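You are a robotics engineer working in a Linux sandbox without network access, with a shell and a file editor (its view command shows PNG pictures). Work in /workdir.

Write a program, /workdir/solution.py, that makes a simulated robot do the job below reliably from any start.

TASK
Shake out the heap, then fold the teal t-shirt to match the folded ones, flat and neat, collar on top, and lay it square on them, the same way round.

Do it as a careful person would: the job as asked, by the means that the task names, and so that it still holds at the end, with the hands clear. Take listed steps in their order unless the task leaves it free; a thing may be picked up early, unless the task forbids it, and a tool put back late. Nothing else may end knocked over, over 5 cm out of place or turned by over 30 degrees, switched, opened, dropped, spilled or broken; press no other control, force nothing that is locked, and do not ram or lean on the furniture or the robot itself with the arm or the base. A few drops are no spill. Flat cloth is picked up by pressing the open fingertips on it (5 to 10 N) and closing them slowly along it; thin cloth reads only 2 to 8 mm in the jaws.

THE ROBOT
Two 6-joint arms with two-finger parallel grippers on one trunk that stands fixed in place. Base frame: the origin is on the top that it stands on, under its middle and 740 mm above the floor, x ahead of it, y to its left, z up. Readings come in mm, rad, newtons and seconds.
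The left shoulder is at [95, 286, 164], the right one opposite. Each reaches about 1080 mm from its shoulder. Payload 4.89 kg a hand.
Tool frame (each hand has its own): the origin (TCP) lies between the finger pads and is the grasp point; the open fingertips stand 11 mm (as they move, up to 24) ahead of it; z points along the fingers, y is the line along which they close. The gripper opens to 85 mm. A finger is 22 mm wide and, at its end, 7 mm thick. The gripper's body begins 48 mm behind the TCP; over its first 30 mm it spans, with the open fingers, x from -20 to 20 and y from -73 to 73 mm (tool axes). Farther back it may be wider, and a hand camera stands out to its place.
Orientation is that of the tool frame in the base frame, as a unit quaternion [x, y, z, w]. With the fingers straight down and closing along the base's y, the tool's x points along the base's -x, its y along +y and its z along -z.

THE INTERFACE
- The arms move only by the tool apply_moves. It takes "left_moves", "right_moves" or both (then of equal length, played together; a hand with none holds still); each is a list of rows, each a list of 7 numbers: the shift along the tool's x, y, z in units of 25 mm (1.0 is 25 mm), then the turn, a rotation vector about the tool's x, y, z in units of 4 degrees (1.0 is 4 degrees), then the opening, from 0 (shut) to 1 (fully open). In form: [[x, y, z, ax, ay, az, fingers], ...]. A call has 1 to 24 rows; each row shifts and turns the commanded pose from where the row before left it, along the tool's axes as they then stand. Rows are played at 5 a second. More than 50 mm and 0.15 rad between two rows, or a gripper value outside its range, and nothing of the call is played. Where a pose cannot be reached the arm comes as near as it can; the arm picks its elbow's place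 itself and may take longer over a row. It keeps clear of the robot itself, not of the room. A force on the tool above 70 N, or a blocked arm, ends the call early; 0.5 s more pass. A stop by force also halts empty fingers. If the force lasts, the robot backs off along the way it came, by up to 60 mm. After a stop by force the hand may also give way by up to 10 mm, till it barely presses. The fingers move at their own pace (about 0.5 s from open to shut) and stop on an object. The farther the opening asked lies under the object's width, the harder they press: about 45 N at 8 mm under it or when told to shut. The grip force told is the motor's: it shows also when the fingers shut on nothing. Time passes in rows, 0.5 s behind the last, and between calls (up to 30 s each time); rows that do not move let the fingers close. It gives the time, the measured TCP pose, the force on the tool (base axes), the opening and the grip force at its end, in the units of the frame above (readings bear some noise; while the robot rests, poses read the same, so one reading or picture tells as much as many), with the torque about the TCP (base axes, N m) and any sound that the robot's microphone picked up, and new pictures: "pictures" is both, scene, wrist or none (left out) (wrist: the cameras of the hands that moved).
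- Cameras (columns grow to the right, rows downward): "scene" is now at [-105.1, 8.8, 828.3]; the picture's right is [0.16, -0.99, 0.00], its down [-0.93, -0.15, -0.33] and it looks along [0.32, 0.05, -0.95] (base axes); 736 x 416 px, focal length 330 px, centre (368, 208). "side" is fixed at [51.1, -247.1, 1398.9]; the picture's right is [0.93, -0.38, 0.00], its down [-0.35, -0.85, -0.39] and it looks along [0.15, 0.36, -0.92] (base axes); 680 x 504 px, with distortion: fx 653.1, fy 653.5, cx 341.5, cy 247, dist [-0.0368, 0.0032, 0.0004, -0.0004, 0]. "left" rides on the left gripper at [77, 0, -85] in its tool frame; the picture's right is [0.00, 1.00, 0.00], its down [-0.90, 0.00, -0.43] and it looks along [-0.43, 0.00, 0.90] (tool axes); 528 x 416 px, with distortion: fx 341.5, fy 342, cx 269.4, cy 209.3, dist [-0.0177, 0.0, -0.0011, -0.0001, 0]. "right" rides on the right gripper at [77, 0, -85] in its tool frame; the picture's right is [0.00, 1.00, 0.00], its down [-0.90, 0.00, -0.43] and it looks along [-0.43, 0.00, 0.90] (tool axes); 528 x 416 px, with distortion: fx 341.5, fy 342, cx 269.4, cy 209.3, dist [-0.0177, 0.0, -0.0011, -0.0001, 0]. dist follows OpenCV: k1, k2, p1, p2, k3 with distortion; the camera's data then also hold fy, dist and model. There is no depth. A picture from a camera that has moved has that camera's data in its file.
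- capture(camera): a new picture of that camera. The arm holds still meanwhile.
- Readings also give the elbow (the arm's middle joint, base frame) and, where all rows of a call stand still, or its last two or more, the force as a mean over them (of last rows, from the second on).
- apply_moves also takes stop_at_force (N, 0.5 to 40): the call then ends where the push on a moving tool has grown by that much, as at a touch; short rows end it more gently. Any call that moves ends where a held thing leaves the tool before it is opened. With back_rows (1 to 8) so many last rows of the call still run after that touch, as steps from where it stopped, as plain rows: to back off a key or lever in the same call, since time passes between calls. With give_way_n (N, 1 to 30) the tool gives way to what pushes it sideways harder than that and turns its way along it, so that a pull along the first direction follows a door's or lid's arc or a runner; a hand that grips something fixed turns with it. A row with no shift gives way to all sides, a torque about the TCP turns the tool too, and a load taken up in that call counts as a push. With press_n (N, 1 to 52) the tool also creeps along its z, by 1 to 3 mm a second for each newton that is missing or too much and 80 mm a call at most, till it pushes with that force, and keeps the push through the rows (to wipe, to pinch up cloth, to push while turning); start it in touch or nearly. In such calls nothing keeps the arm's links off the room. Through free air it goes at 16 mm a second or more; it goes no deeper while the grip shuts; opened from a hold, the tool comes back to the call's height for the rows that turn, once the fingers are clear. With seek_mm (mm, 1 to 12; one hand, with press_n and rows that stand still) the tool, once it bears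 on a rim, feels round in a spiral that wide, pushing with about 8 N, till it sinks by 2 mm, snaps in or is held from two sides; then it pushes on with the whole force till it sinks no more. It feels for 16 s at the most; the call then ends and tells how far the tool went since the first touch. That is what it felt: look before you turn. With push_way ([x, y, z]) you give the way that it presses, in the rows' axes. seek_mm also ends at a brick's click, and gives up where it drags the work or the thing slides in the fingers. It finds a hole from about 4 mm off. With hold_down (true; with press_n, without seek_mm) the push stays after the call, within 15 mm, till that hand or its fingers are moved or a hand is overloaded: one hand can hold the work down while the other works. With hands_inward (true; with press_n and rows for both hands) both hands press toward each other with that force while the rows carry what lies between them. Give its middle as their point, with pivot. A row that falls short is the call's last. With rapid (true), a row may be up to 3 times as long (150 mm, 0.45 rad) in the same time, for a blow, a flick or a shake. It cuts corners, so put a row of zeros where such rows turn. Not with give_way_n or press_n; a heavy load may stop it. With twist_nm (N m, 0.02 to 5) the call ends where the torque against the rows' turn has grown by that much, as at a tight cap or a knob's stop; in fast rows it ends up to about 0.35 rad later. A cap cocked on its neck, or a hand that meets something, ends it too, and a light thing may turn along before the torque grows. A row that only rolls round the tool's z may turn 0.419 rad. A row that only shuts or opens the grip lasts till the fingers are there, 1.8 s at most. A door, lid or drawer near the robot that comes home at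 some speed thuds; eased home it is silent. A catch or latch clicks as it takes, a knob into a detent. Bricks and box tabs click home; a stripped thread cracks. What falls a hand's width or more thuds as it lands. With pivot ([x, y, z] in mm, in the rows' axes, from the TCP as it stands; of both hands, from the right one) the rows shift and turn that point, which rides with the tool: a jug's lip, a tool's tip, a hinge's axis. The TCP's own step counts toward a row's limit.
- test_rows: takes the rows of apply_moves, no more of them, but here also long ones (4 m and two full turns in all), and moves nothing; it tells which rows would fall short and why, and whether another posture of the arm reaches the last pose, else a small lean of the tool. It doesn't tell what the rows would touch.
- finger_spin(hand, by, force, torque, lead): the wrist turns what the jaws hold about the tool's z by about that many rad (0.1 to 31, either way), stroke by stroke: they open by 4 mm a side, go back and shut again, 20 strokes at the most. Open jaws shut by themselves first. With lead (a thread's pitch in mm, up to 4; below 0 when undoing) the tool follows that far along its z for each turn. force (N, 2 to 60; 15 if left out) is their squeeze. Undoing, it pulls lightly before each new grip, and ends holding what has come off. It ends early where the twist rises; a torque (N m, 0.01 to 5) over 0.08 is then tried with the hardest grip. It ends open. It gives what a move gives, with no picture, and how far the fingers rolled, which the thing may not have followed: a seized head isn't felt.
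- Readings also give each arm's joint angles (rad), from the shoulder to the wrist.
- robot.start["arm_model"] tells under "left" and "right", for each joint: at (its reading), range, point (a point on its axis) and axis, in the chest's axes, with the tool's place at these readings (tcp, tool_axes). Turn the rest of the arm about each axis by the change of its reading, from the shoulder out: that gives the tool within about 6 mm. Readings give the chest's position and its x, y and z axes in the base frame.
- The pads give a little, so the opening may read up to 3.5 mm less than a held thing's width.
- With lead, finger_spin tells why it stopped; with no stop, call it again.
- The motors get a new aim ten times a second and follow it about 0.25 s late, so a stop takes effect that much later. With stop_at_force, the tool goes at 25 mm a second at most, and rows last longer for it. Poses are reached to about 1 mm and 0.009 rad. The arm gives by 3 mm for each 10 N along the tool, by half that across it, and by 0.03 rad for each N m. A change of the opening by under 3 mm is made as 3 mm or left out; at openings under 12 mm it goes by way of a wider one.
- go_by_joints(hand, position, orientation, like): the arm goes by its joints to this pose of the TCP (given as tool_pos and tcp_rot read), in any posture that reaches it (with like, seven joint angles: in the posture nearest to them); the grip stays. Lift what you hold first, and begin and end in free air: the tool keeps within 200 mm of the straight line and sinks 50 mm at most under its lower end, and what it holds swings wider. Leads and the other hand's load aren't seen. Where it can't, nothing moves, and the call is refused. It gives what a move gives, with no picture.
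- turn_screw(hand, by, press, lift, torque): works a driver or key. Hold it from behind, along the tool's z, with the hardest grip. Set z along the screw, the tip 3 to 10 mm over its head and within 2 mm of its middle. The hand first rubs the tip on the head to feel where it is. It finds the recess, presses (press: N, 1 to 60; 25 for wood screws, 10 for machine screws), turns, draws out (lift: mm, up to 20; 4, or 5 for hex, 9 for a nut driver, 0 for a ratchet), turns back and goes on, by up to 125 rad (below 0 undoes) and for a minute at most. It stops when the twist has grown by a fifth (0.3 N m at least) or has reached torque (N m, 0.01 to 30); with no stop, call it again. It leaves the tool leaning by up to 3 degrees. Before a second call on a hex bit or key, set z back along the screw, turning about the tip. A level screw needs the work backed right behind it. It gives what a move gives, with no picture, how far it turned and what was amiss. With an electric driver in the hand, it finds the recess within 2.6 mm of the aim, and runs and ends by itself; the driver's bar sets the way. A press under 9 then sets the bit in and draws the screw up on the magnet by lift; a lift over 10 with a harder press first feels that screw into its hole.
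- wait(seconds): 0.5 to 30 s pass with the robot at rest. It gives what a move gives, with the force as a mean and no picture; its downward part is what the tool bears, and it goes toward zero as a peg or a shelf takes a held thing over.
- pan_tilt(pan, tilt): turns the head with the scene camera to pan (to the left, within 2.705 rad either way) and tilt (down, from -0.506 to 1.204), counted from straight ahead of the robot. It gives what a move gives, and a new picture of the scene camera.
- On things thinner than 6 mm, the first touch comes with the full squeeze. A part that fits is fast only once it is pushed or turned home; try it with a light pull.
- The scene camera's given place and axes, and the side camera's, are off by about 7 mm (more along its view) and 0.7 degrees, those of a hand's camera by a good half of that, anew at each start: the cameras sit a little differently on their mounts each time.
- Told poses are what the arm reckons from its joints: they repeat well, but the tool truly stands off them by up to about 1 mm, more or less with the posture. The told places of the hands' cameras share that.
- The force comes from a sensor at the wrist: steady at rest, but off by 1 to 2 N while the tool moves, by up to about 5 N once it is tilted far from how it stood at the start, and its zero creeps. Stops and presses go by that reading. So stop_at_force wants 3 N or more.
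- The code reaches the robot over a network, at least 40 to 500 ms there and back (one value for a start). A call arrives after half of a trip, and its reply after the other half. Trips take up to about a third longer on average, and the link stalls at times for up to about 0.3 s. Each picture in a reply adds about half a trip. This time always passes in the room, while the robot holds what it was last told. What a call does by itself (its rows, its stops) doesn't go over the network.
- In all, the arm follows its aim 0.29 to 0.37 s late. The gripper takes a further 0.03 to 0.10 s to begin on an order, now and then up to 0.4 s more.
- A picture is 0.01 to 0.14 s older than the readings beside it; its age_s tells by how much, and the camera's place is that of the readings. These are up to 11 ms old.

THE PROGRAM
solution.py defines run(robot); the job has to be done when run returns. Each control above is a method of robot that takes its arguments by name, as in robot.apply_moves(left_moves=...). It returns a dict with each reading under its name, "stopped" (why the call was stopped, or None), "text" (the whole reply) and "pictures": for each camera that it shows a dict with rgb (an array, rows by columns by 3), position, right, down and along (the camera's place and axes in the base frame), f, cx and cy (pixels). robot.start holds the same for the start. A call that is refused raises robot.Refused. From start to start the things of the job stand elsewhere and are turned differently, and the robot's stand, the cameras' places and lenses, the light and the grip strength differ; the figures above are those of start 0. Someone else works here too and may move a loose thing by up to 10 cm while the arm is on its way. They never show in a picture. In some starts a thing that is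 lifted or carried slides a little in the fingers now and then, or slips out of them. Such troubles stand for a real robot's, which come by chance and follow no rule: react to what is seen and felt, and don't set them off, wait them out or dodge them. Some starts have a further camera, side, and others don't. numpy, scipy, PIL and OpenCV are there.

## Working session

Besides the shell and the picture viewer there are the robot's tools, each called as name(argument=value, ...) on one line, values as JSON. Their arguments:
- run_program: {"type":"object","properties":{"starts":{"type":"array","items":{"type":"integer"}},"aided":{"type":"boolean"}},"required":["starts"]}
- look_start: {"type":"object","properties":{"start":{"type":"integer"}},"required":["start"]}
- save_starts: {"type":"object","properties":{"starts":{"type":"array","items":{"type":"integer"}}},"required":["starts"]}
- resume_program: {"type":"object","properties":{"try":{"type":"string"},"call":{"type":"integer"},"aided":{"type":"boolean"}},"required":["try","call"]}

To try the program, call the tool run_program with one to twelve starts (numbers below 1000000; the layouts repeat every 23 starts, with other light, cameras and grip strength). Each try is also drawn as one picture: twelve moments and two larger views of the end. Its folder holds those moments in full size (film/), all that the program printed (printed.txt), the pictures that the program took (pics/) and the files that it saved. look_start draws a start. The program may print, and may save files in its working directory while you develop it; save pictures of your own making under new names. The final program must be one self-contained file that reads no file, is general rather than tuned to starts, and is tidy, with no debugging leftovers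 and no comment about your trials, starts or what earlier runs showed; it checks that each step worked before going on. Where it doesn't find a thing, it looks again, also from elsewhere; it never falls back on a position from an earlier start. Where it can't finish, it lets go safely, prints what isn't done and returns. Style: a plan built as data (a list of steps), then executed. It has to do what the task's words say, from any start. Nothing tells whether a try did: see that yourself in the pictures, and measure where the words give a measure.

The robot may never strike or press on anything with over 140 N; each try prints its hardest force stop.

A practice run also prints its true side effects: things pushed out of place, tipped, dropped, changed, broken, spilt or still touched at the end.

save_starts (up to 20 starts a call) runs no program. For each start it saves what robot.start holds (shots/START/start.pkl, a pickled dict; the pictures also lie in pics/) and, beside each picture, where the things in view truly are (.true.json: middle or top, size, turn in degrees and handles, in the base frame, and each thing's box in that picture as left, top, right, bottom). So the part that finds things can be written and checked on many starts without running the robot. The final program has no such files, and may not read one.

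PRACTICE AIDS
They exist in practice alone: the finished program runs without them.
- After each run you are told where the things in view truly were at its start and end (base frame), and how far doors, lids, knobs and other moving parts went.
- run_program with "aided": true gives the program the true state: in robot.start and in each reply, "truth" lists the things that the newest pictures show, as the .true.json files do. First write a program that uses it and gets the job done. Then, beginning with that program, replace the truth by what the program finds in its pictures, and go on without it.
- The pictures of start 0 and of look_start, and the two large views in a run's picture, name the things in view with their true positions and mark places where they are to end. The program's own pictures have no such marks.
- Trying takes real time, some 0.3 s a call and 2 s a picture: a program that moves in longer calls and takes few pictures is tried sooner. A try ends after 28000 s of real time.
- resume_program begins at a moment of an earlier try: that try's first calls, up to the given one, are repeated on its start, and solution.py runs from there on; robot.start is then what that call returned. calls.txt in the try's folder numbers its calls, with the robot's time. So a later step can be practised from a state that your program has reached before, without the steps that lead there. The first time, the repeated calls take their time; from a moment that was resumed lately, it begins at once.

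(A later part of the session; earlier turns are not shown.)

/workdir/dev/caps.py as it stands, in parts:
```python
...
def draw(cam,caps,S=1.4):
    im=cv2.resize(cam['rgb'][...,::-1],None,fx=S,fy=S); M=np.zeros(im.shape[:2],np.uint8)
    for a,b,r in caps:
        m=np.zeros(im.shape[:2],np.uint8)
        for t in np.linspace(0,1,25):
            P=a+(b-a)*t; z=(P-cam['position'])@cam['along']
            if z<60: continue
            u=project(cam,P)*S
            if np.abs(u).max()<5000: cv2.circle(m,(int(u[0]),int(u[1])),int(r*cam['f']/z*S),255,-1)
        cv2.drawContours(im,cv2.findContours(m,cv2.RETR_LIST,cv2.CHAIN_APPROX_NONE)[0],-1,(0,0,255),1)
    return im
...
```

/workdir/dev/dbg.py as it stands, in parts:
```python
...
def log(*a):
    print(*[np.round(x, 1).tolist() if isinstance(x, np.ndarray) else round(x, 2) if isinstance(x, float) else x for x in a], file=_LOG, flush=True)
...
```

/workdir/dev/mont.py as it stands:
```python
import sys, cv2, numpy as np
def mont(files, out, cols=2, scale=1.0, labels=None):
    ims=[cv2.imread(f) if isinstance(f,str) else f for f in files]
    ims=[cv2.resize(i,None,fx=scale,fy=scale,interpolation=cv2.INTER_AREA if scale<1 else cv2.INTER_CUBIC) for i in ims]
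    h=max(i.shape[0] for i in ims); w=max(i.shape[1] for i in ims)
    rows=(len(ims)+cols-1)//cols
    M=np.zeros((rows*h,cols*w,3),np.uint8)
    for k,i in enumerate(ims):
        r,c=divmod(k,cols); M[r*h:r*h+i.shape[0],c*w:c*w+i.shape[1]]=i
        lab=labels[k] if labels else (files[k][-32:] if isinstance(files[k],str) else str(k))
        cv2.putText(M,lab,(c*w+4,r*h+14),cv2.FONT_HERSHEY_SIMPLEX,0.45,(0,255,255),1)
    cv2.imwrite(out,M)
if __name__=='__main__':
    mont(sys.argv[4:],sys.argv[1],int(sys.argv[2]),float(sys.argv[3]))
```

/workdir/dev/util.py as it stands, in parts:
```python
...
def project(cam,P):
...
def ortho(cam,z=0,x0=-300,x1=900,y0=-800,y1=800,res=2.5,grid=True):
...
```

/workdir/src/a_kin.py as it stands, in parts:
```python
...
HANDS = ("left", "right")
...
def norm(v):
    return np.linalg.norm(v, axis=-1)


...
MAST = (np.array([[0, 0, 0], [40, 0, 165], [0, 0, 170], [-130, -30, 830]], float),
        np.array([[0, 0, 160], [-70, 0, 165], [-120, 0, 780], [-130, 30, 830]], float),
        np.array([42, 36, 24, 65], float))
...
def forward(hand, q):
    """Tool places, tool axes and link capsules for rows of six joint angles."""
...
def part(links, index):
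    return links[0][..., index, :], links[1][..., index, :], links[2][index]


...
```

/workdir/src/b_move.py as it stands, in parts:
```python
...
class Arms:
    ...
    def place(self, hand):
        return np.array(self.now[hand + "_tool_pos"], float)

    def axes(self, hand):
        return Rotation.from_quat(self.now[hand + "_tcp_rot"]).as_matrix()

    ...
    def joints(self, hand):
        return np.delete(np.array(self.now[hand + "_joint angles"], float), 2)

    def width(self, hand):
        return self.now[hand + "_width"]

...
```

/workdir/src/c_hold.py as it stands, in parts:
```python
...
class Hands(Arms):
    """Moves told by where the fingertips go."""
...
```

```bash
cd /workdir && python3 dev/oshow.py 3 1.6 0,750,-500,400 '008_start*:41' && ls runs/008_start11 && cat runs/008_start11/log.txt | cut -c1-220
```

```text
calls.txt
film
film.png
log.txt
p005_scene.pkl
p007_scene.pkl
p014_scene.pkl
p016_scene.pkl
p022_scene.pkl
p027_scene.pkl
p028_side.pkl
p033_scene.pkl
p038_scene.pkl
p039_side.pkl
p041_right.pkl
pics
printed.txt
solution.py
#1 t=2.0 real=1 cpu=0.5 apply_moves  travel | l [520, 330, 300] F[0.6, -0.2, 0.7] w85.1 | r [256, -1, 120] F[-0.7, 0.4, -0.2] w38.7
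#2 t=3.2 real=8 cpu=0.5 apply_moves  go<shift | r [256, 0, 61] F[-0.6, 0.4, 1.9] w38.7
#3 t=5.3 real=26 cpu=0.5 apply_moves  grip | r [256, 1, 60] F[-0.9, 0.0, 1.6] w5.1
#4 t=7.5 real=44 cpu=0.5 apply_moves  go<carry | r [319, -34, 610] F[0.5, 0.2, -1.7] w5.1
#5 t=8.9 real=54 cpu=0.6 pan_tilt  corners
     truth [[258.0, -54.0, 420.0], [307.0, -48.0, 473.0], [285.0, -14.0, 288.0], [283.0, 33.0, 231.0]] neck [415.0, -46.0, 270.0] open 0.12 top 618.0
length 359.0
#6 t=12.0 real=75 cpu=0.6 apply_moves  go<carry | r [379, -219, 180] F[-0.2, 0.4, -0.6] w5.1
#7 t=13.3 real=84 cpu=0.6 pan_tilt  corners
     truth [[301.0, -262.0, 2.0], [357.0, -247.0, 46.0], [294.0, -68.0, 1.0], [280.0, 19.0, 1.0]] neck [409.0, -50.0, 6.0] open 0.25 top 187.0
#8 t=15.2 real=95 cpu=0.6 apply_moves  travel<pinch | l [282, 13, 78] F[0.3, -0.4, 0.7] w45.1
#9 t=16.4 real=103 cpu=0.6 apply_moves  go<pinch | l [282, 12, 28] F[0.5, 0.7, 1.3] w45.1
#10 t=19.2 real=125 cpu=0.6 apply_moves  pinch | l [282, 11, 27] F[0.7, 0.2, 6.2] w3.5
#11 t=21.2 real=139 cpu=0.7 apply_moves   | l [282, 12, 160] F[0.3, 0.3, 0.6] w3.5 | r [379, -219, 180] F[-0.3, 0.8, -0.3] w85.1
#12 t=22.9 real=148 cpu=0.7 apply_moves  travel | r [492, -459, 331] F[0.3, 0.5, 0.3] w85.1
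#13 t=24.9 real=159 cpu=0.7 apply_moves  go<carry | l [320, -128, 610] F[1.6, 0.0, -0.2] w3.5
#14 t=26.2 real=167 cpu=0.7 pan_tilt  corners
     truth [[340.0, -129.0, 270.0], [354.0, -218.0, 102.0], [329.0, -115.0, 114.0], [320.0, -133.0, 589.0]] neck [286.0, -127.0, 335.0] open 0.13 top 604.0
length 488.0
#15 t=28.8 real=182 cpu=0.7 apply_moves  go<carry | l [379, 60, 309] F[0.9, -0.9, 1.0] w3.5
#16 t=30.1 real=189 cpu=0.7 pan_tilt  corners
     truth [[378.0, -45.0, 5.0], [349.0, -224.0, 2.0], [321.0, -115.0, 1.0], [378.0, 58.0, 288.0]] neck [338.0, 13.0, 39.0] open 0.2 top 302.0
#17 t=31.8 real=199 cpu=0.8 apply_moves  travel<pinch | r [352, -216, 78] F[-0.3, 0.2, 0.4] w45.1
#18 t=33.0 real=206 cpu=0.8 apply_moves  go<pinch | r [351, -216, 28] F[0.4, -0.4, 0.3] w45.1
#19 t=34.6 real=216 cpu=0.8 apply_moves  pinch | r [351, -216, 27] F[0.0, 1.2, 10.4] w3.2
#20 t=36.6 real=230 cpu=0.8 apply_moves  go<carry | l [328, 126, 400] F[1.2, -1.2, 0.3] w3.5 | r [329, -285, 398] F[-0.7, 1.2, -0.6] w2.9
#21 t=39.4 real=246 cpu=0.8 apply_moves  go<shift | l [328, 170, 400] F[0.6, -3.1, 0.6] w3.5 | r [329, -328, 398] F[-0.6, 3.2, -1.1] w2.9 STOP stopped in row 6 (right hand): the force on the tool changed by as much as wa
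span 485.03
#22 t=40.7 real=252 cpu=0.8 pan_tilt  corners
     truth [[280.0, -143.0, 241.0], [309.0, -356.0, 345.0], [366.0, -177.0, 41.0], [327.0, 167.0, 379.0]] neck [338.0, 72.0, 130.0] open 0.19 top 404.0
#23 t=44.1 real=272 cpu=0.8 apply_moves  go<carry<lay | l [510, 161, 34] F[0.8, -1.6, 1.1] w3.2 | r [510, -320, 35] F[-1.2, 1.7, 1.0] w3.2
#24 t=45.3 real=278 cpu=0.8 apply_moves  grip<release | l [510, 161, 33] F[0.8, 0.6, 1.1] w34.6 | r [510, -320, 34] F[-1.2, -0.5, 1.7] w33.9
#25 t=46.5 real=284 cpu=0.8 apply_moves  go<shift<release | l [532, 167, 137] F[0.3, -0.1, 1.4] w34.6 | r [533, -325, 138] F[-1.4, 0.4, 0.2] w33.9
#26 t=48.1 real=288 cpu=0.9 apply_moves  travel<park<release | l [563, 519, 301] F[0.8, 0.0, 0.1] w85.1 | r [561, -520, 300] F[-0.3, 1.1, 0.4] w85.1
#27 t=49.4 real=289 cpu=0.9 pan_tilt  corners
     truth [[351.0, -130.0, 21.0], [473.0, -345.0, 2.0], [283.0, -172.0, 1.0], [509.0, 162.0, 5.0]] neck [263.0, 73.0, 2.0] open 0.65 top 29.0
#28 t=49.4 real=290 cpu=0.9 capture side 
     truth [[351.0, -130.0, 21.0], [473.0, -345.0, 2.0], [283.0, -172.0, 1.0], [509.0, 162.0, 5.0]] neck [263.0, 73.0, 2.0] open 0.65 top 29.0
#29 t=52.6 real=292 cpu=0.9 apply_moves  travel<pinch | l [389, 114, 78] F[-0.1, -0.3, 0.7] w55.0 | r [276, -54, 78] F[0.0, 0.5, 0.2] w55.0
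#30 t=53.7 real=294 cpu=0.9 apply_moves  go<pinch | l [390, 114, 28] F[1.0, 0.1, 1.0] w55.0 | r [276, -53, 28] F[0.1, 0.3, 0.6] w55.0
#31 t=59.9 real=336 cpu=0.9 apply_moves  pinch | l [390, 114, 27] F[-1.3, -2.4, 5.5] w3.5 | r [277, -53, 27] F[-0.6, 2.1, 5.7] w4.8
#32 t=62.5 real=356 cpu=1.0 apply_moves  go<carry | l [330, 24, 498] F[0.8, -0.3, -0.2] w3.5 | r [327, -185, 499] F[-0.2, 1.7, -1.1] w4.5
#33 t=63.8 real=364 cpu=1.0 pan_tilt  corners
     truth [[367.0, 4.0, 99.0], [392.0, -207.0, 116.0], [313.0, -216.0, 336.0], [329.0, 60.0, 375.0]] neck [280.0, -84.0, 428.0] open 0.16 top 493.0
#34 t=68.4 real=395 cpu=1.0 apply_moves  go<carry<lay | l [572, 16, 35] F[0.3, 0.1, 3.0] w3.5 | r [572, -178, 35] F[-1.6, 0.4, 2.4] w4.8
#35 t=69.6 real=401 cpu=1.0 apply_moves  grip<release | l [572, 16, 34] F[0.4, 0.3, 1.6] w34.6 | r [572, -178, 35] F[-1.6, 0.0, 1.8] w33.6
#36 t=70.8 real=406 cpu=1.0 apply_moves  go<shift<release | l [594, 21, 139] F[0.6, 0.8, 2.1] w34.6 | r [595, -183, 140] F[-1.0, 0.0, 1.3] w33.6
#37 t=73.2 real=409 cpu=1.0 apply_moves  travel<park<release | l [562, 521, 299] F[0.2, 0.2, 0.3] w85.1 | r [561, -520, 300] F[0.1, 0.2, 0.0] w84.8
#38 t=74.5 real=410 cpu=1.0 pan_tilt  corners
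     truth [[205.0, 19.0, 2.0], [246.0, -188.0, 1.0], [432.0, -208.0, 13.0], [475.0, 50.0, 9.0]] neck [491.0, -90.0, 6.0] open 0.63 top 40.0
#39 t=74.5 real=411 cpu=1.1 capture side 
     truth [[205.0, 19.0, 2.0], [246.0, -188.0, 1.0], [432.0, -208.0, 13.0], [475.0, 50.0, 9.0]] neck [491.0, -90.0, 6.0] open 0.63 top 40.0
#40 t=76.8 real=412 cpu=1.1 apply_moves  travel | r [421, -80, 480] F[-0.6, 0.6, 1.8] w84.8
#41 t=76.8 real=413 cpu=1.1 capture right 
     truth [[205.0, 19.0, 2.0], [246.0, -188.0, 1.0], [432.0, -208.0, 13.0], [475.0, 50.0, 9.0]] neck [491.0, -90.0, 6.0] open 0.63 top 40.0
```

View /workdir/dev/a.png

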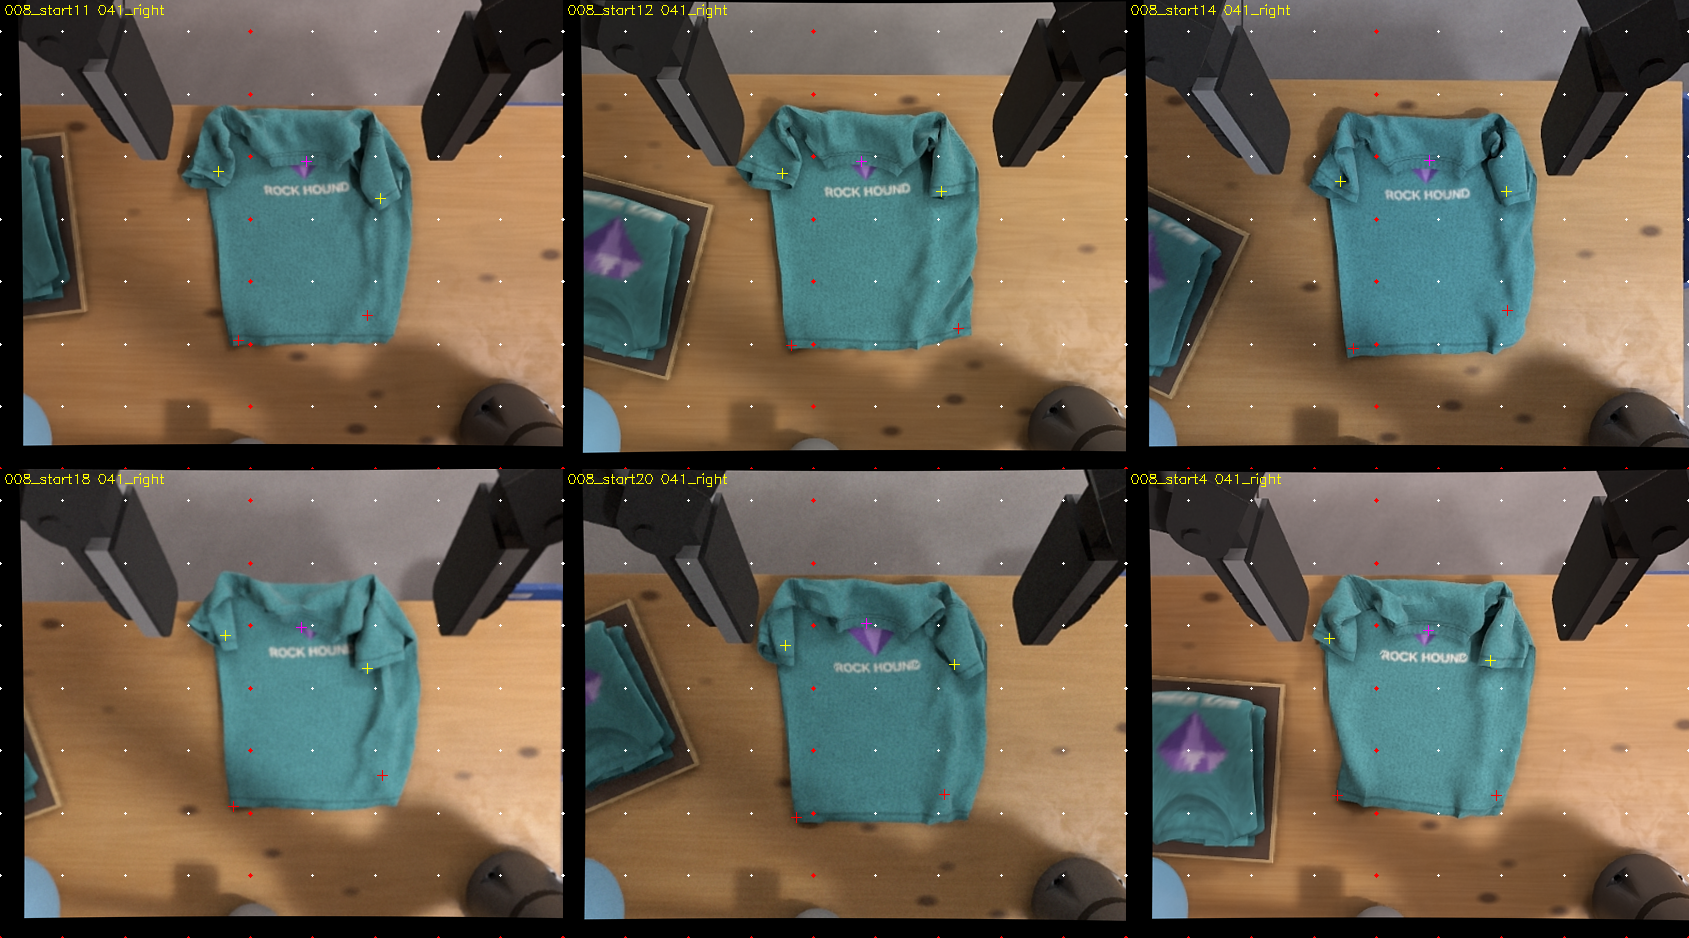

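```bash
cd /workdir && python3 dev/oshow.py 3 1.3 100,650,-450,300 '008_start*:28'
```

```text
(no output)
```

View /workdir/dev/a.png

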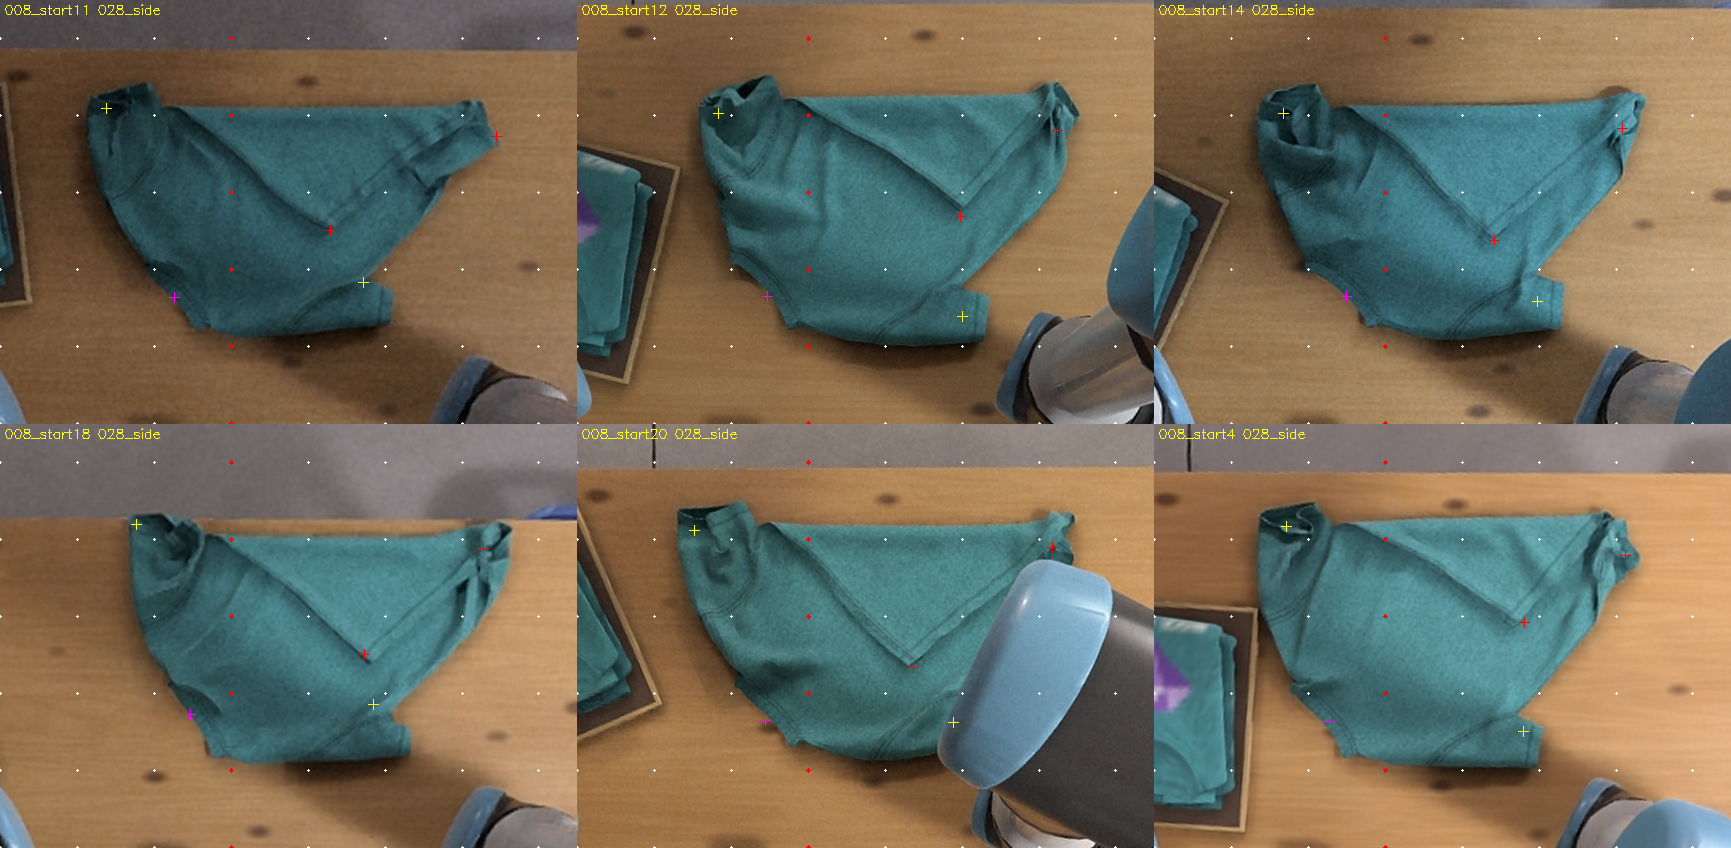

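```bash
cd /workdir && cat dev/mont.py && python3 -c "
import json
d=json.load(open('shots/17/pics/000_scene.true.json'))
print(json.dumps(d)[:2500])
"; cat > /tmp/lay.py <<'E'
import sys,pickle,json; sys.path.insert(0,'/workdir/dev')
from util import *; from mont import mont
ims=[];labs=[]
for n in [0,2,3,7,8,9,10,15,17,19,6,22]:
    s=pickle.load(open(f'/workdir/shots/{n}/start.pkl','rb'))
    a=ortho(s['pictures']['scene'],0,-300,900,-800,800,3.6); ims.append(a); labs.append(str(n))
mont(ims,'/workdir/dev/a.png',4,1,labs)
E
python3 /tmp/lay.py
```

```text
import sys, cv2, numpy as np
def mont(files, out, cols=2, scale=1.0, labels=None):
    ims=[cv2.imread(f) if isinstance(f,str) else f for f in files]
    ims=[cv2.resize(i,None,fx=scale,fy=scale,interpolation=cv2.INTER_AREA if scale<1 else cv2.INTER_CUBIC) for i in ims]
    h=max(i.shape[0] for i in ims); w=max(i.shape[1] for i in ims)
    rows=(len(ims)+cols-1)//cols
    M=np.zeros((rows*h,cols*w,3),np.uint8)
    for k,i in enumerate(ims):
        r,c=divmod(k,cols); M[r*h:r*h+i.shape[0],c*w:c*w+i.shape[1]]=i
        lab=labels[k] if labels else (files[k][-32:] if isinstance(files[k],str) else str(k))
        cv2.putText(M,lab,(c*w+4,r*h+14),cv2.FONT_HERSHEY_SIMPLEX,0.45,(0,255,255),1)
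    cv2.imwrite(out,M)
if __name__=='__main__':
    mont(sys.argv[4:],sys.argv[1],int(sys.argv[2]),float(sys.argv[3]))
{"time_s": 0.0, "things": [{"name": "teal t-shirt", "centre": [235.0, 21.0, 30.0], "corners": [[276.0, -91.0, 6.0], [314.0, 82.0, 9.0], [252.0, 153.0, 15.0], [145.0, -36.0, 13.0]], "top_z": 88.0, "own_corners": [[203.0, 94.0, 2.0], [205.0, 12.0, 5.0], [160.0, -23.0, 1.0], [271.0, 119.0, 1.0]], "lies_open": 0.18, "neck": [276.0, -73.0, 9.0], "box": [287, 172, 383, 241]}, {"name": "folded teal t-shirt", "centre": [433.0, 185.0, 40.0], "size": [215.0, 244.0, 21.0], "yaw": 43.0, "tilt": 0, "foot_top_z": [30.0, 50.0], "box": [218, 100, 321, 194]}, {"name": "folded teal t-shirt", "centre": [425.0, 190.0, 19.0], "size": [215.0, 244.0, 21.0], "yaw": 40.0, "tilt": 0, "foot_top_z": [7.0, 31.0], "box": [222, 140, 323, 200]}, {"name": "shirt display board", "centre": [427.0, 187.0, 5.0], "size": [240.0, 290.0, 9.0], "yaw": 42.0, "tilt": 0, "foot_top_z": [0.0, 9.0], "box": [204, 98, 339, 216]}]}
```

View /workdir/dev/a.png

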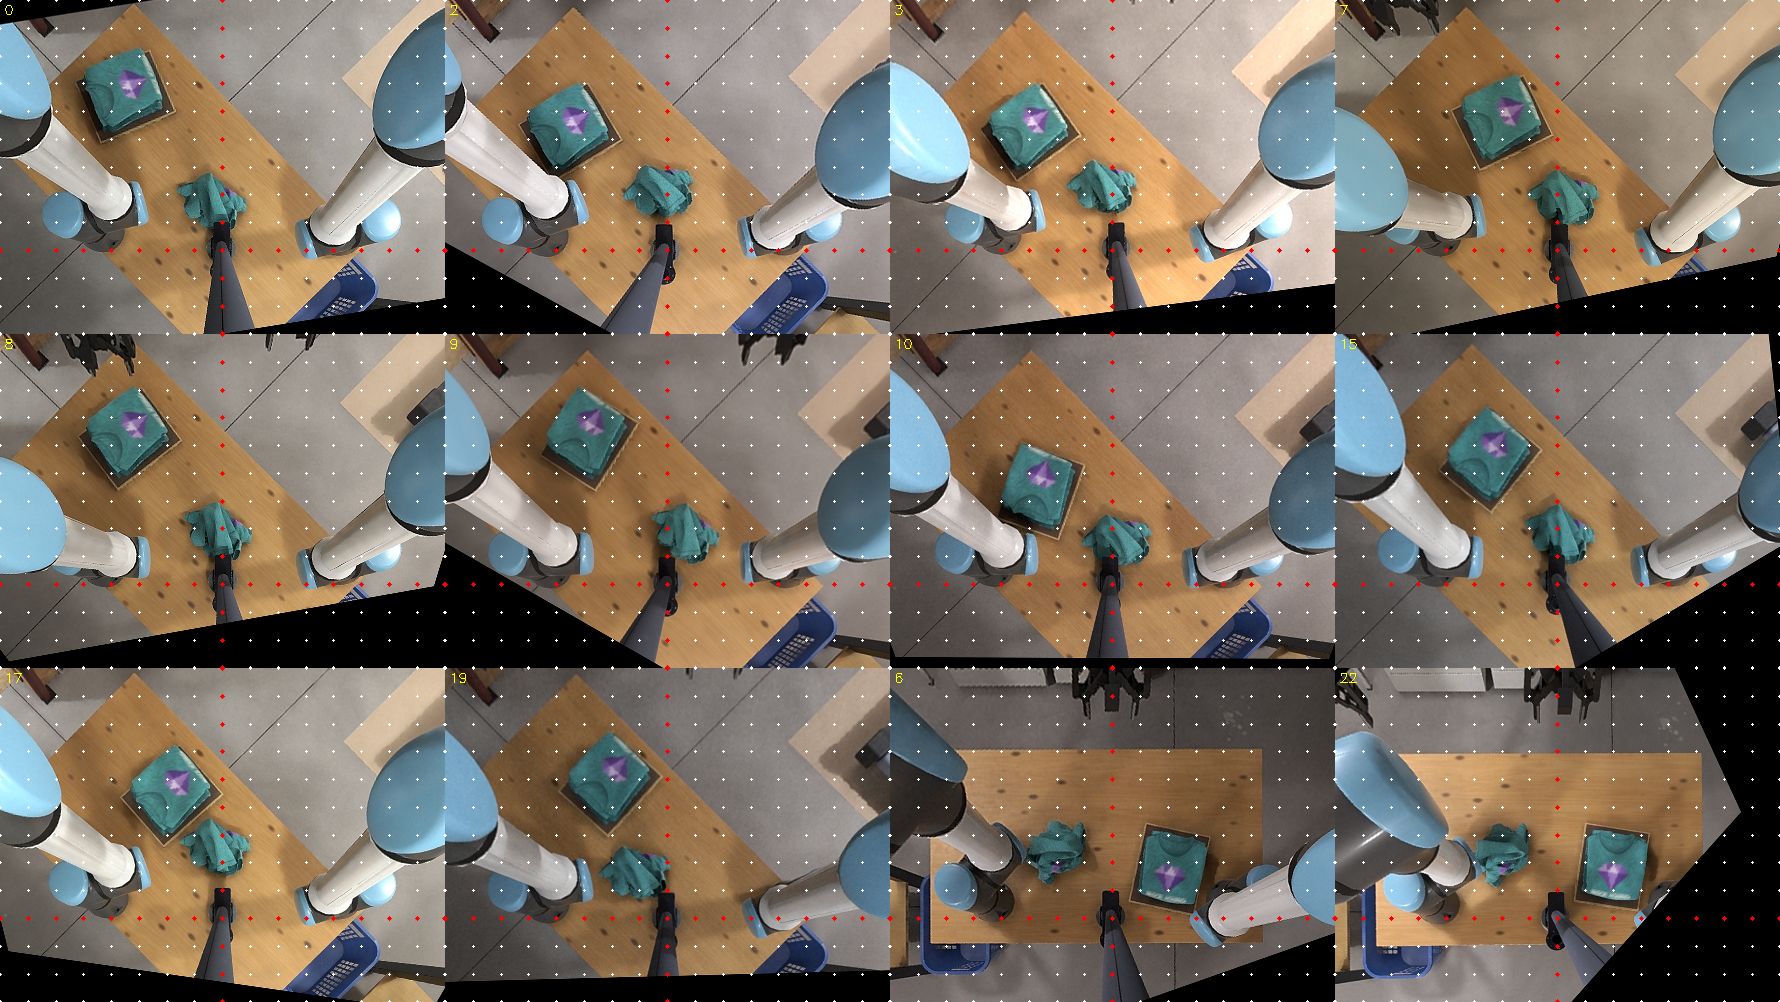

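```bash
cd /workdir && cat > /tmp/col.py <<'E'
import sys,pickle,json; sys.path.insert(0,'/workdir/dev')
from util import *
H=np.zeros((400,400)); 
def feat(im):
    f=cv2.GaussianBlur(im.astype(np.float32),(0,0),0.8)+6
    return np.log(f[...,1]/f[...,0]),np.log(f[...,2]/f[...,1]),f.max(-1)
ims=[]
for cam in ['scene','left','right']:
  H=np.zeros((400,400))
  for n in range(28):
    s=pickle.load(open(f'/workdir/shots/{n}/start.pkl','rb')); p=s['pictures'][cam]
    a,b,v=feat(p['rgb']); ok=v>35
    H+=np.histogram2d(b[ok],a[ok],400,[[-1.5,1.5],[-1.5,1.5]])[0]
    if cam=='scene':
        T=json.load(open(f'/workdir/shots/{n}/pics/000_scene.true.json'))['things'][0]
        u,w=project(p,T['centre']).astype(int); sl=np.s_[w-12:w+12,u-12:u+12]
        print(n,np.round([np.median(a[sl]),np.median(b[sl]),np.median(v[sl])],2),end='; ')
  im=cv2.applyColorMap(np.clip(np.log1p(H)*25,0,255).astype(np.uint8),cv2.COLORMAP_TURBO)[::-1].copy()
  for t in np.arange(-1,1.1,.5):
    k=int((t+1.5)/3*400); im[k,::4]=255; im[::4,k]=255
  ims.append(im)
cv2.imwrite('/workdir/dev/a.png',np.hstack(ims))
E
python3 /tmp/col.py
```

```text
0 [  0.54  -0.   138.02]; 1 [5.30e-01 4.00e-02 4.63e+01]; 2 [5.1000e-01 3.0000e-02 1.4661e+02]; 3 [ 4.8000e-01 -2.0000e-02  1.0714e+02]; 4 [4.700e-01 2.000e-02 8.033e+01]; 5 [ 4.800e-01 -4.000e-02  6.065e+01]; 6 [4.900e-01 2.000e-02 9.748e+01]; 7 [ 4.9000e-01 -6.0000e-02  1.2412e+02]; 8 [ 5.3000e-01 -1.0000e-02  1.4373e+02]; 9 [  0.5   -0.   122.12]; 10 [5.0000e-01 2.0000e-02 1.2965e+02]; 11 [ 0.46  0.06 48.94]; 12 [5.2000e-01 3.0000e-02 1.1362e+02]; 13 [ 4.900e-01 -1.000e-02  7.453e+01]; 14 [5.5000e-01 8.0000e-02 1.0055e+02]; 15 [5.4000e-01 3.0000e-02 1.4667e+02]; 16 [ 4.9000e-01 -1.0000e-02  1.1106e+02]; 17 [ 5.3000e-01 -2.0000e-02  1.3618e+02]; 18 [5.1000e-01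 5.0000e-02 1.1384e+02]; 19 [5.400e-01 3.000e-02 1.213e+02]; 20 [ 0.48  0.   56.53]; 21 [ 5.000e-01 -1.000e-02  7.387e+01]; 22 [5.0000e-01 2.0000e-02 1.0689e+02]; 23 [5.600e-01 6.000e-02 1.477e+02]; 24 [ 4.600e-01 -5.000e-02  7.222e+01]; 25 [5.5000e-01 7.0000e-02 1.2262e+02]; 26 [ 0.52  0.   92.7 ]; 27 [5.2000e-01 2.0000e-02 1.1315e+02]; 
```

View /workdir/dev/a.png

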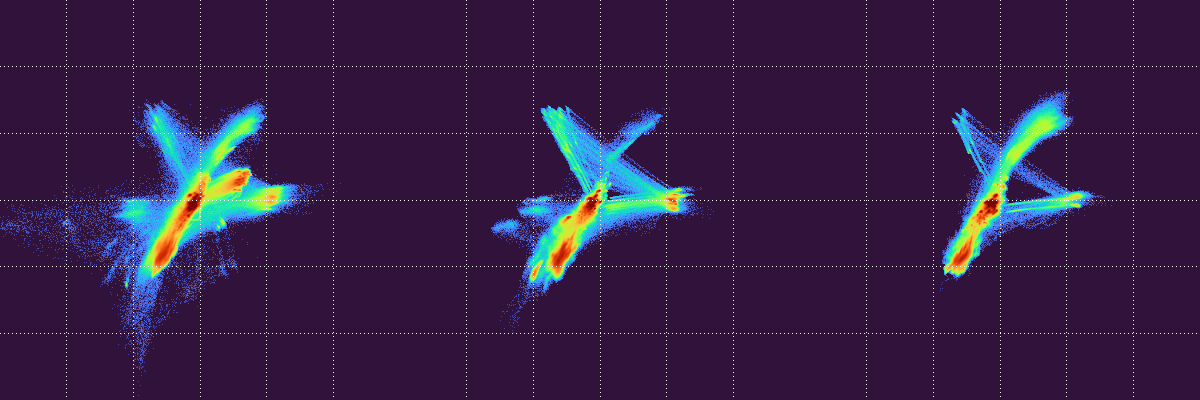

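```bash
cd /workdir && cat > src/d_see.py <<'E'


# ---------------------------------------------------------------- seeing

CELL = 2.0
GRID_X, GRID_Y = np.arange(-300.0, 1000.0, CELL), np.arange(-800.0, 800.0, CELL)
GRID = np.stack(np.meshgrid(GRID_X, GRID_Y, indexing="ij"), -1)
CORNER = GRID[0, 0]


def project(camera, points):
    """Pixels of points in the base frame; far outside the picture for what the camera cannot see."""
    offset = np.asarray(points, float) - camera["position"]
    depth = offset @ np.asarray(camera["along"])
    x, y = (offset @ np.asarray(camera[axis]) / np.maximum(depth, 1.0) for axis in ("right", "down"))
    k1, k2, p1, p2, k3 = camera.get("dist") or [0.0] * 5
    r2 = x * x + y * y
    radial = 1 + r2 * (k1 + r2 * (k2 + r2 * k3))
    pixels = np.stack([camera["f"] * (x * radial + 2 * p1 * x * y + p2 * (r2 + 2 * x * x)) + camera["cx"],
                       camera.get("fy", camera["f"]) * (y * radial + p1 * (r2 + 2 * y * y) + 2 * p2 * x * y)
                       + camera["cy"]], -1)
    return np.where(((depth < 1) | (r2 > 4))[..., None], -1e4, pixels)


def colours(rgb):
    """Masks of teal cloth, purple print and wood, by ratios that brightness does not change."""
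    smooth = cv2.GaussianBlur(rgb.astype(np.float32), (0, 0), 0.8) + 6
    green, blue = np.log(smooth[..., 1] / smooth[..., 0]), np.log(smooth[..., 2] / smooth[..., 1])
    return ((green > 0.14) & (green - 1.3 * blue > 0.27), (blue > 0.28) & (green < -0.05),
            (green < -0.1) & (blue < -0.2) & (blue < green + 0.12))


def disc(radius):
    return cv2.getStructuringElement(cv2.MORPH_ELLIPSE, (2 * int(round(radius / CELL)) + 1,) * 2)


def grown(mask, radius):
    change = cv2.dilate if radius > 0 else cv2.erode
    return change(mask.astype(np.uint8), disc(abs(radius))) > 0


def area(mask):
    return float(mask.sum()) * CELL ** 2


def blobs(mask):
    """The connected parts of a mask, largest first."""
    count, labels, stats, _ = cv2.connectedComponentsWithStats(mask.astype(np.uint8), connectivity=4)
    return [labels == 1 + k for k in np.argsort(-stats[1:, cv2.CC_STAT_AREA])[:6]]


def sample(grid, points):
    cells = (np.asarray(points, float)[..., :2] - CORNER) / CELL
    return ndimage.map_coordinates(np.asarray(grid, np.float32), np.moveaxis(np.atleast_2d(cells), -1, 0), order=1,
                                   mode="nearest").reshape(cells.shape[:-1])


def filled(polygon):
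    cells = np.round((np.asarray(polygon) - CORNER)[:, ::-1] / CELL * 8).astype(np.int32)
    return cv2.fillPoly(np.zeros(GRID.shape[:2], np.uint8), [cells], 1, shift=3) > 0


def depth_in(mask):
    """Signed distance to a mask's edge, positive inside."""
    inside, outside = (cv2.distanceTransform(m.astype(np.uint8), cv2.DIST_L2, 5) for m in (mask, ~mask))
    return CELL * np.where(mask, inside - 0.5, 0.5 - outside)


def resampled(line, step):
    run = np.concatenate([[0], np.cumsum(norm(np.diff(line, axis=0)))])
    marks = np.linspace(0, run[-1], max(2, int(round(run[-1] / step)) + 1))
    return np.stack([np.interp(marks, run, line[:, k]) for k in range(2)], 1)


def outline(mask, step=CELL):
    """The outer edge of a mask, counter-clockwise seen from above, in even steps."""
    found = max(cv2.findContours(mask.astype(np.uint8), cv2.RETR_EXTERNAL, cv2.CHAIN_APPROX_NONE)[0], key=len)
    line = ndimage.gaussian_filter1d(found[:, 0, ::-1] * CELL + CORNER, 1.2, axis=0, mode="wrap")
    if (line[:, 0] * np.roll(line[:, 1], -1) - line[:, 1] * np.roll(line[:, 0], -1)).sum() < 0:
        line = line[::-1]
    return resampled(np.vstack([line, line[:1]]), step)[:-1]


def robot_cover(arms, name, camera):
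    """The pixels of a picture that the robot itself may hide."""
    cover = np.zeros(camera["rgb"].shape[:2], np.uint8)
    bodies = [MAST]
    for hand in HANDS:
        links = part(forward(hand, arms.joints(hand))[2], slice(0, 7 if hand == name else 10))
        bodies.append((links[0][0], links[1][0], links[2]))
        for side in (-1, 1):
            inner = arms.width(hand) / 2 - 3
            finger = [(x * half, side * y, z) for x in (-1, 1) for half, z, reach in ((13, 27 - inner / 3.2, 14), (17, -55, 36))
                      for y in (inner, inner + reach)]
            pixels = project(camera, arms.place(hand) + np.array(finger) @ arms.axes(hand).T)
            if (pixels > -1e4).all():
                cv2.fillConvexPoly(cover, cv2.convexHull(pixels.astype(np.int32)), 1)
    for starts, ends, radii in bodies:
        for start, end, radius in zip(starts, ends, radii):
            balls = np.linspace(start, end, int(norm(end - start) / 12) + 2)
            depths = (balls - camera["position"]) @ np.asarray(camera["along"])
            for pixel, depth, far in zip(project(camera, balls), depths, norm(balls - camera["position"])):
                if pixel[0] > -1e4 and far > 2.2 * radius + 60:
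                    cv2.circle(cover, tuple(int(v) for v in pixel), int(camera["f"] * (radius + 2) * far / depth ** 2), 1, -1)
    return cover


class View:
    """A picture laid onto a level plane."""

    def __init__(self, camera, cover, height):
        self.camera, self.cover = camera, cover
        self.eye = np.asarray(camera["position"], float)
        pixels = project(camera, np.dstack([GRID, np.full(GRID.shape[:2], height)])).astype(np.float32)
        self.rgb = cv2.remap(camera["rgb"], pixels, None, cv2.INTER_LINEAR)
        self.seen = cv2.remap(1 - cover, pixels, None, cv2.INTER_NEAREST) > 0
        self.teal, self.purple, self.wood = (mask & self.seen for mask in colours(self.rgb))

    def level(self, height):
        return View(self.camera, self.cover, height)
E
cat > /tmp/v.py <<'E'
import sys,pickle,glob; sys.path.insert(0,'/workdir/dev')
exec(''.join(open(f).read() for f in sorted(glob.glob('/workdir/src/[a-y]_*.py'))))
from mont import mont
class R: pass
ims=[]
for f in ['008_start11/p041_right','008_start20/p041_right','008_start11/p027_scene','008_start20/p028_side','008_start11/p016_scene','008_start12/p007_scene']:
    p=pickle.load(open('/workdir/runs/'+f+'.pkl','rb')); r=R(); r.start=p['state']; A=Hands(r); name=f.split('_')[-1]
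    c=robot_cover(A,name,p); im=p['rgb'][...,::-1].copy()
    cv2.drawContours(im,cv2.findContours(c,cv2.RETR_LIST,cv2.CHAIN_APPROX_NONE)[0],-1,(0,0,255),1)
    cv2.drawContours(im,cv2.findContours(colours(p['rgb'])[0].astype(np.uint8),cv2.RETR_LIST,cv2.CHAIN_APPROX_NONE)[0],-1,(0,255,255),1)
    ims.append(im[:416,-600:] if im.shape[1]<700 else im[:,68:668])
mont(ims,'/workdir/dev/a.png',3,1,list('abcdef'))
E
python3 /tmp/v.py
```

```text
Traceback (most recent call last):
  File "/tmp/v.py", line 8, in <module>
    c=robot_cover(A,name,p); im=p['rgb'][...,::-1].copy()
  File "<string>", line 503, in robot_cover
  File "<string>", line 424, in project
ValueError: The truth value of an array with more than one element is ambiguous. Use a.any() or a.all()
```

View /workdir/dev/a.png

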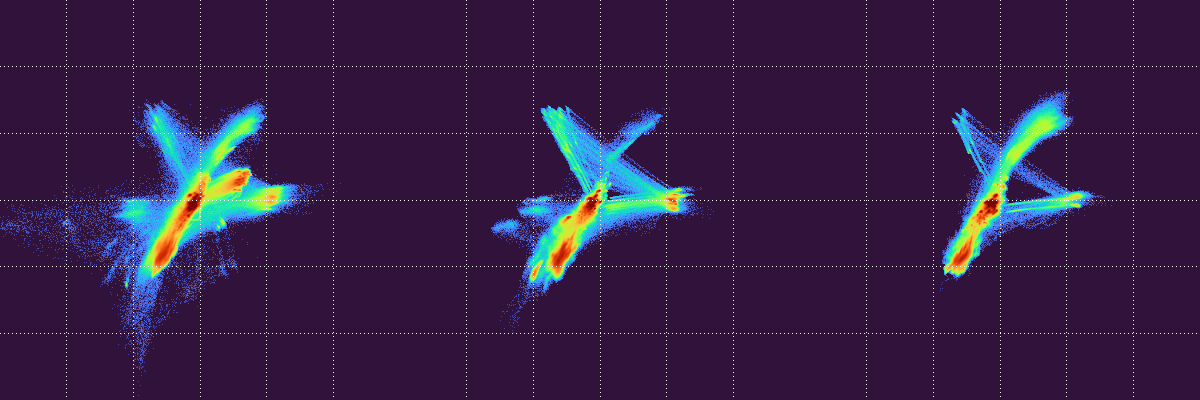

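```bash
cd /workdir && sed -i 's/camera.get("dist") or \[0.0\] \* 5/camera.get("dist", [0.0] * 5)/' src/d_see.py && python3 /tmp/v.py
```

```text
(no output)
```

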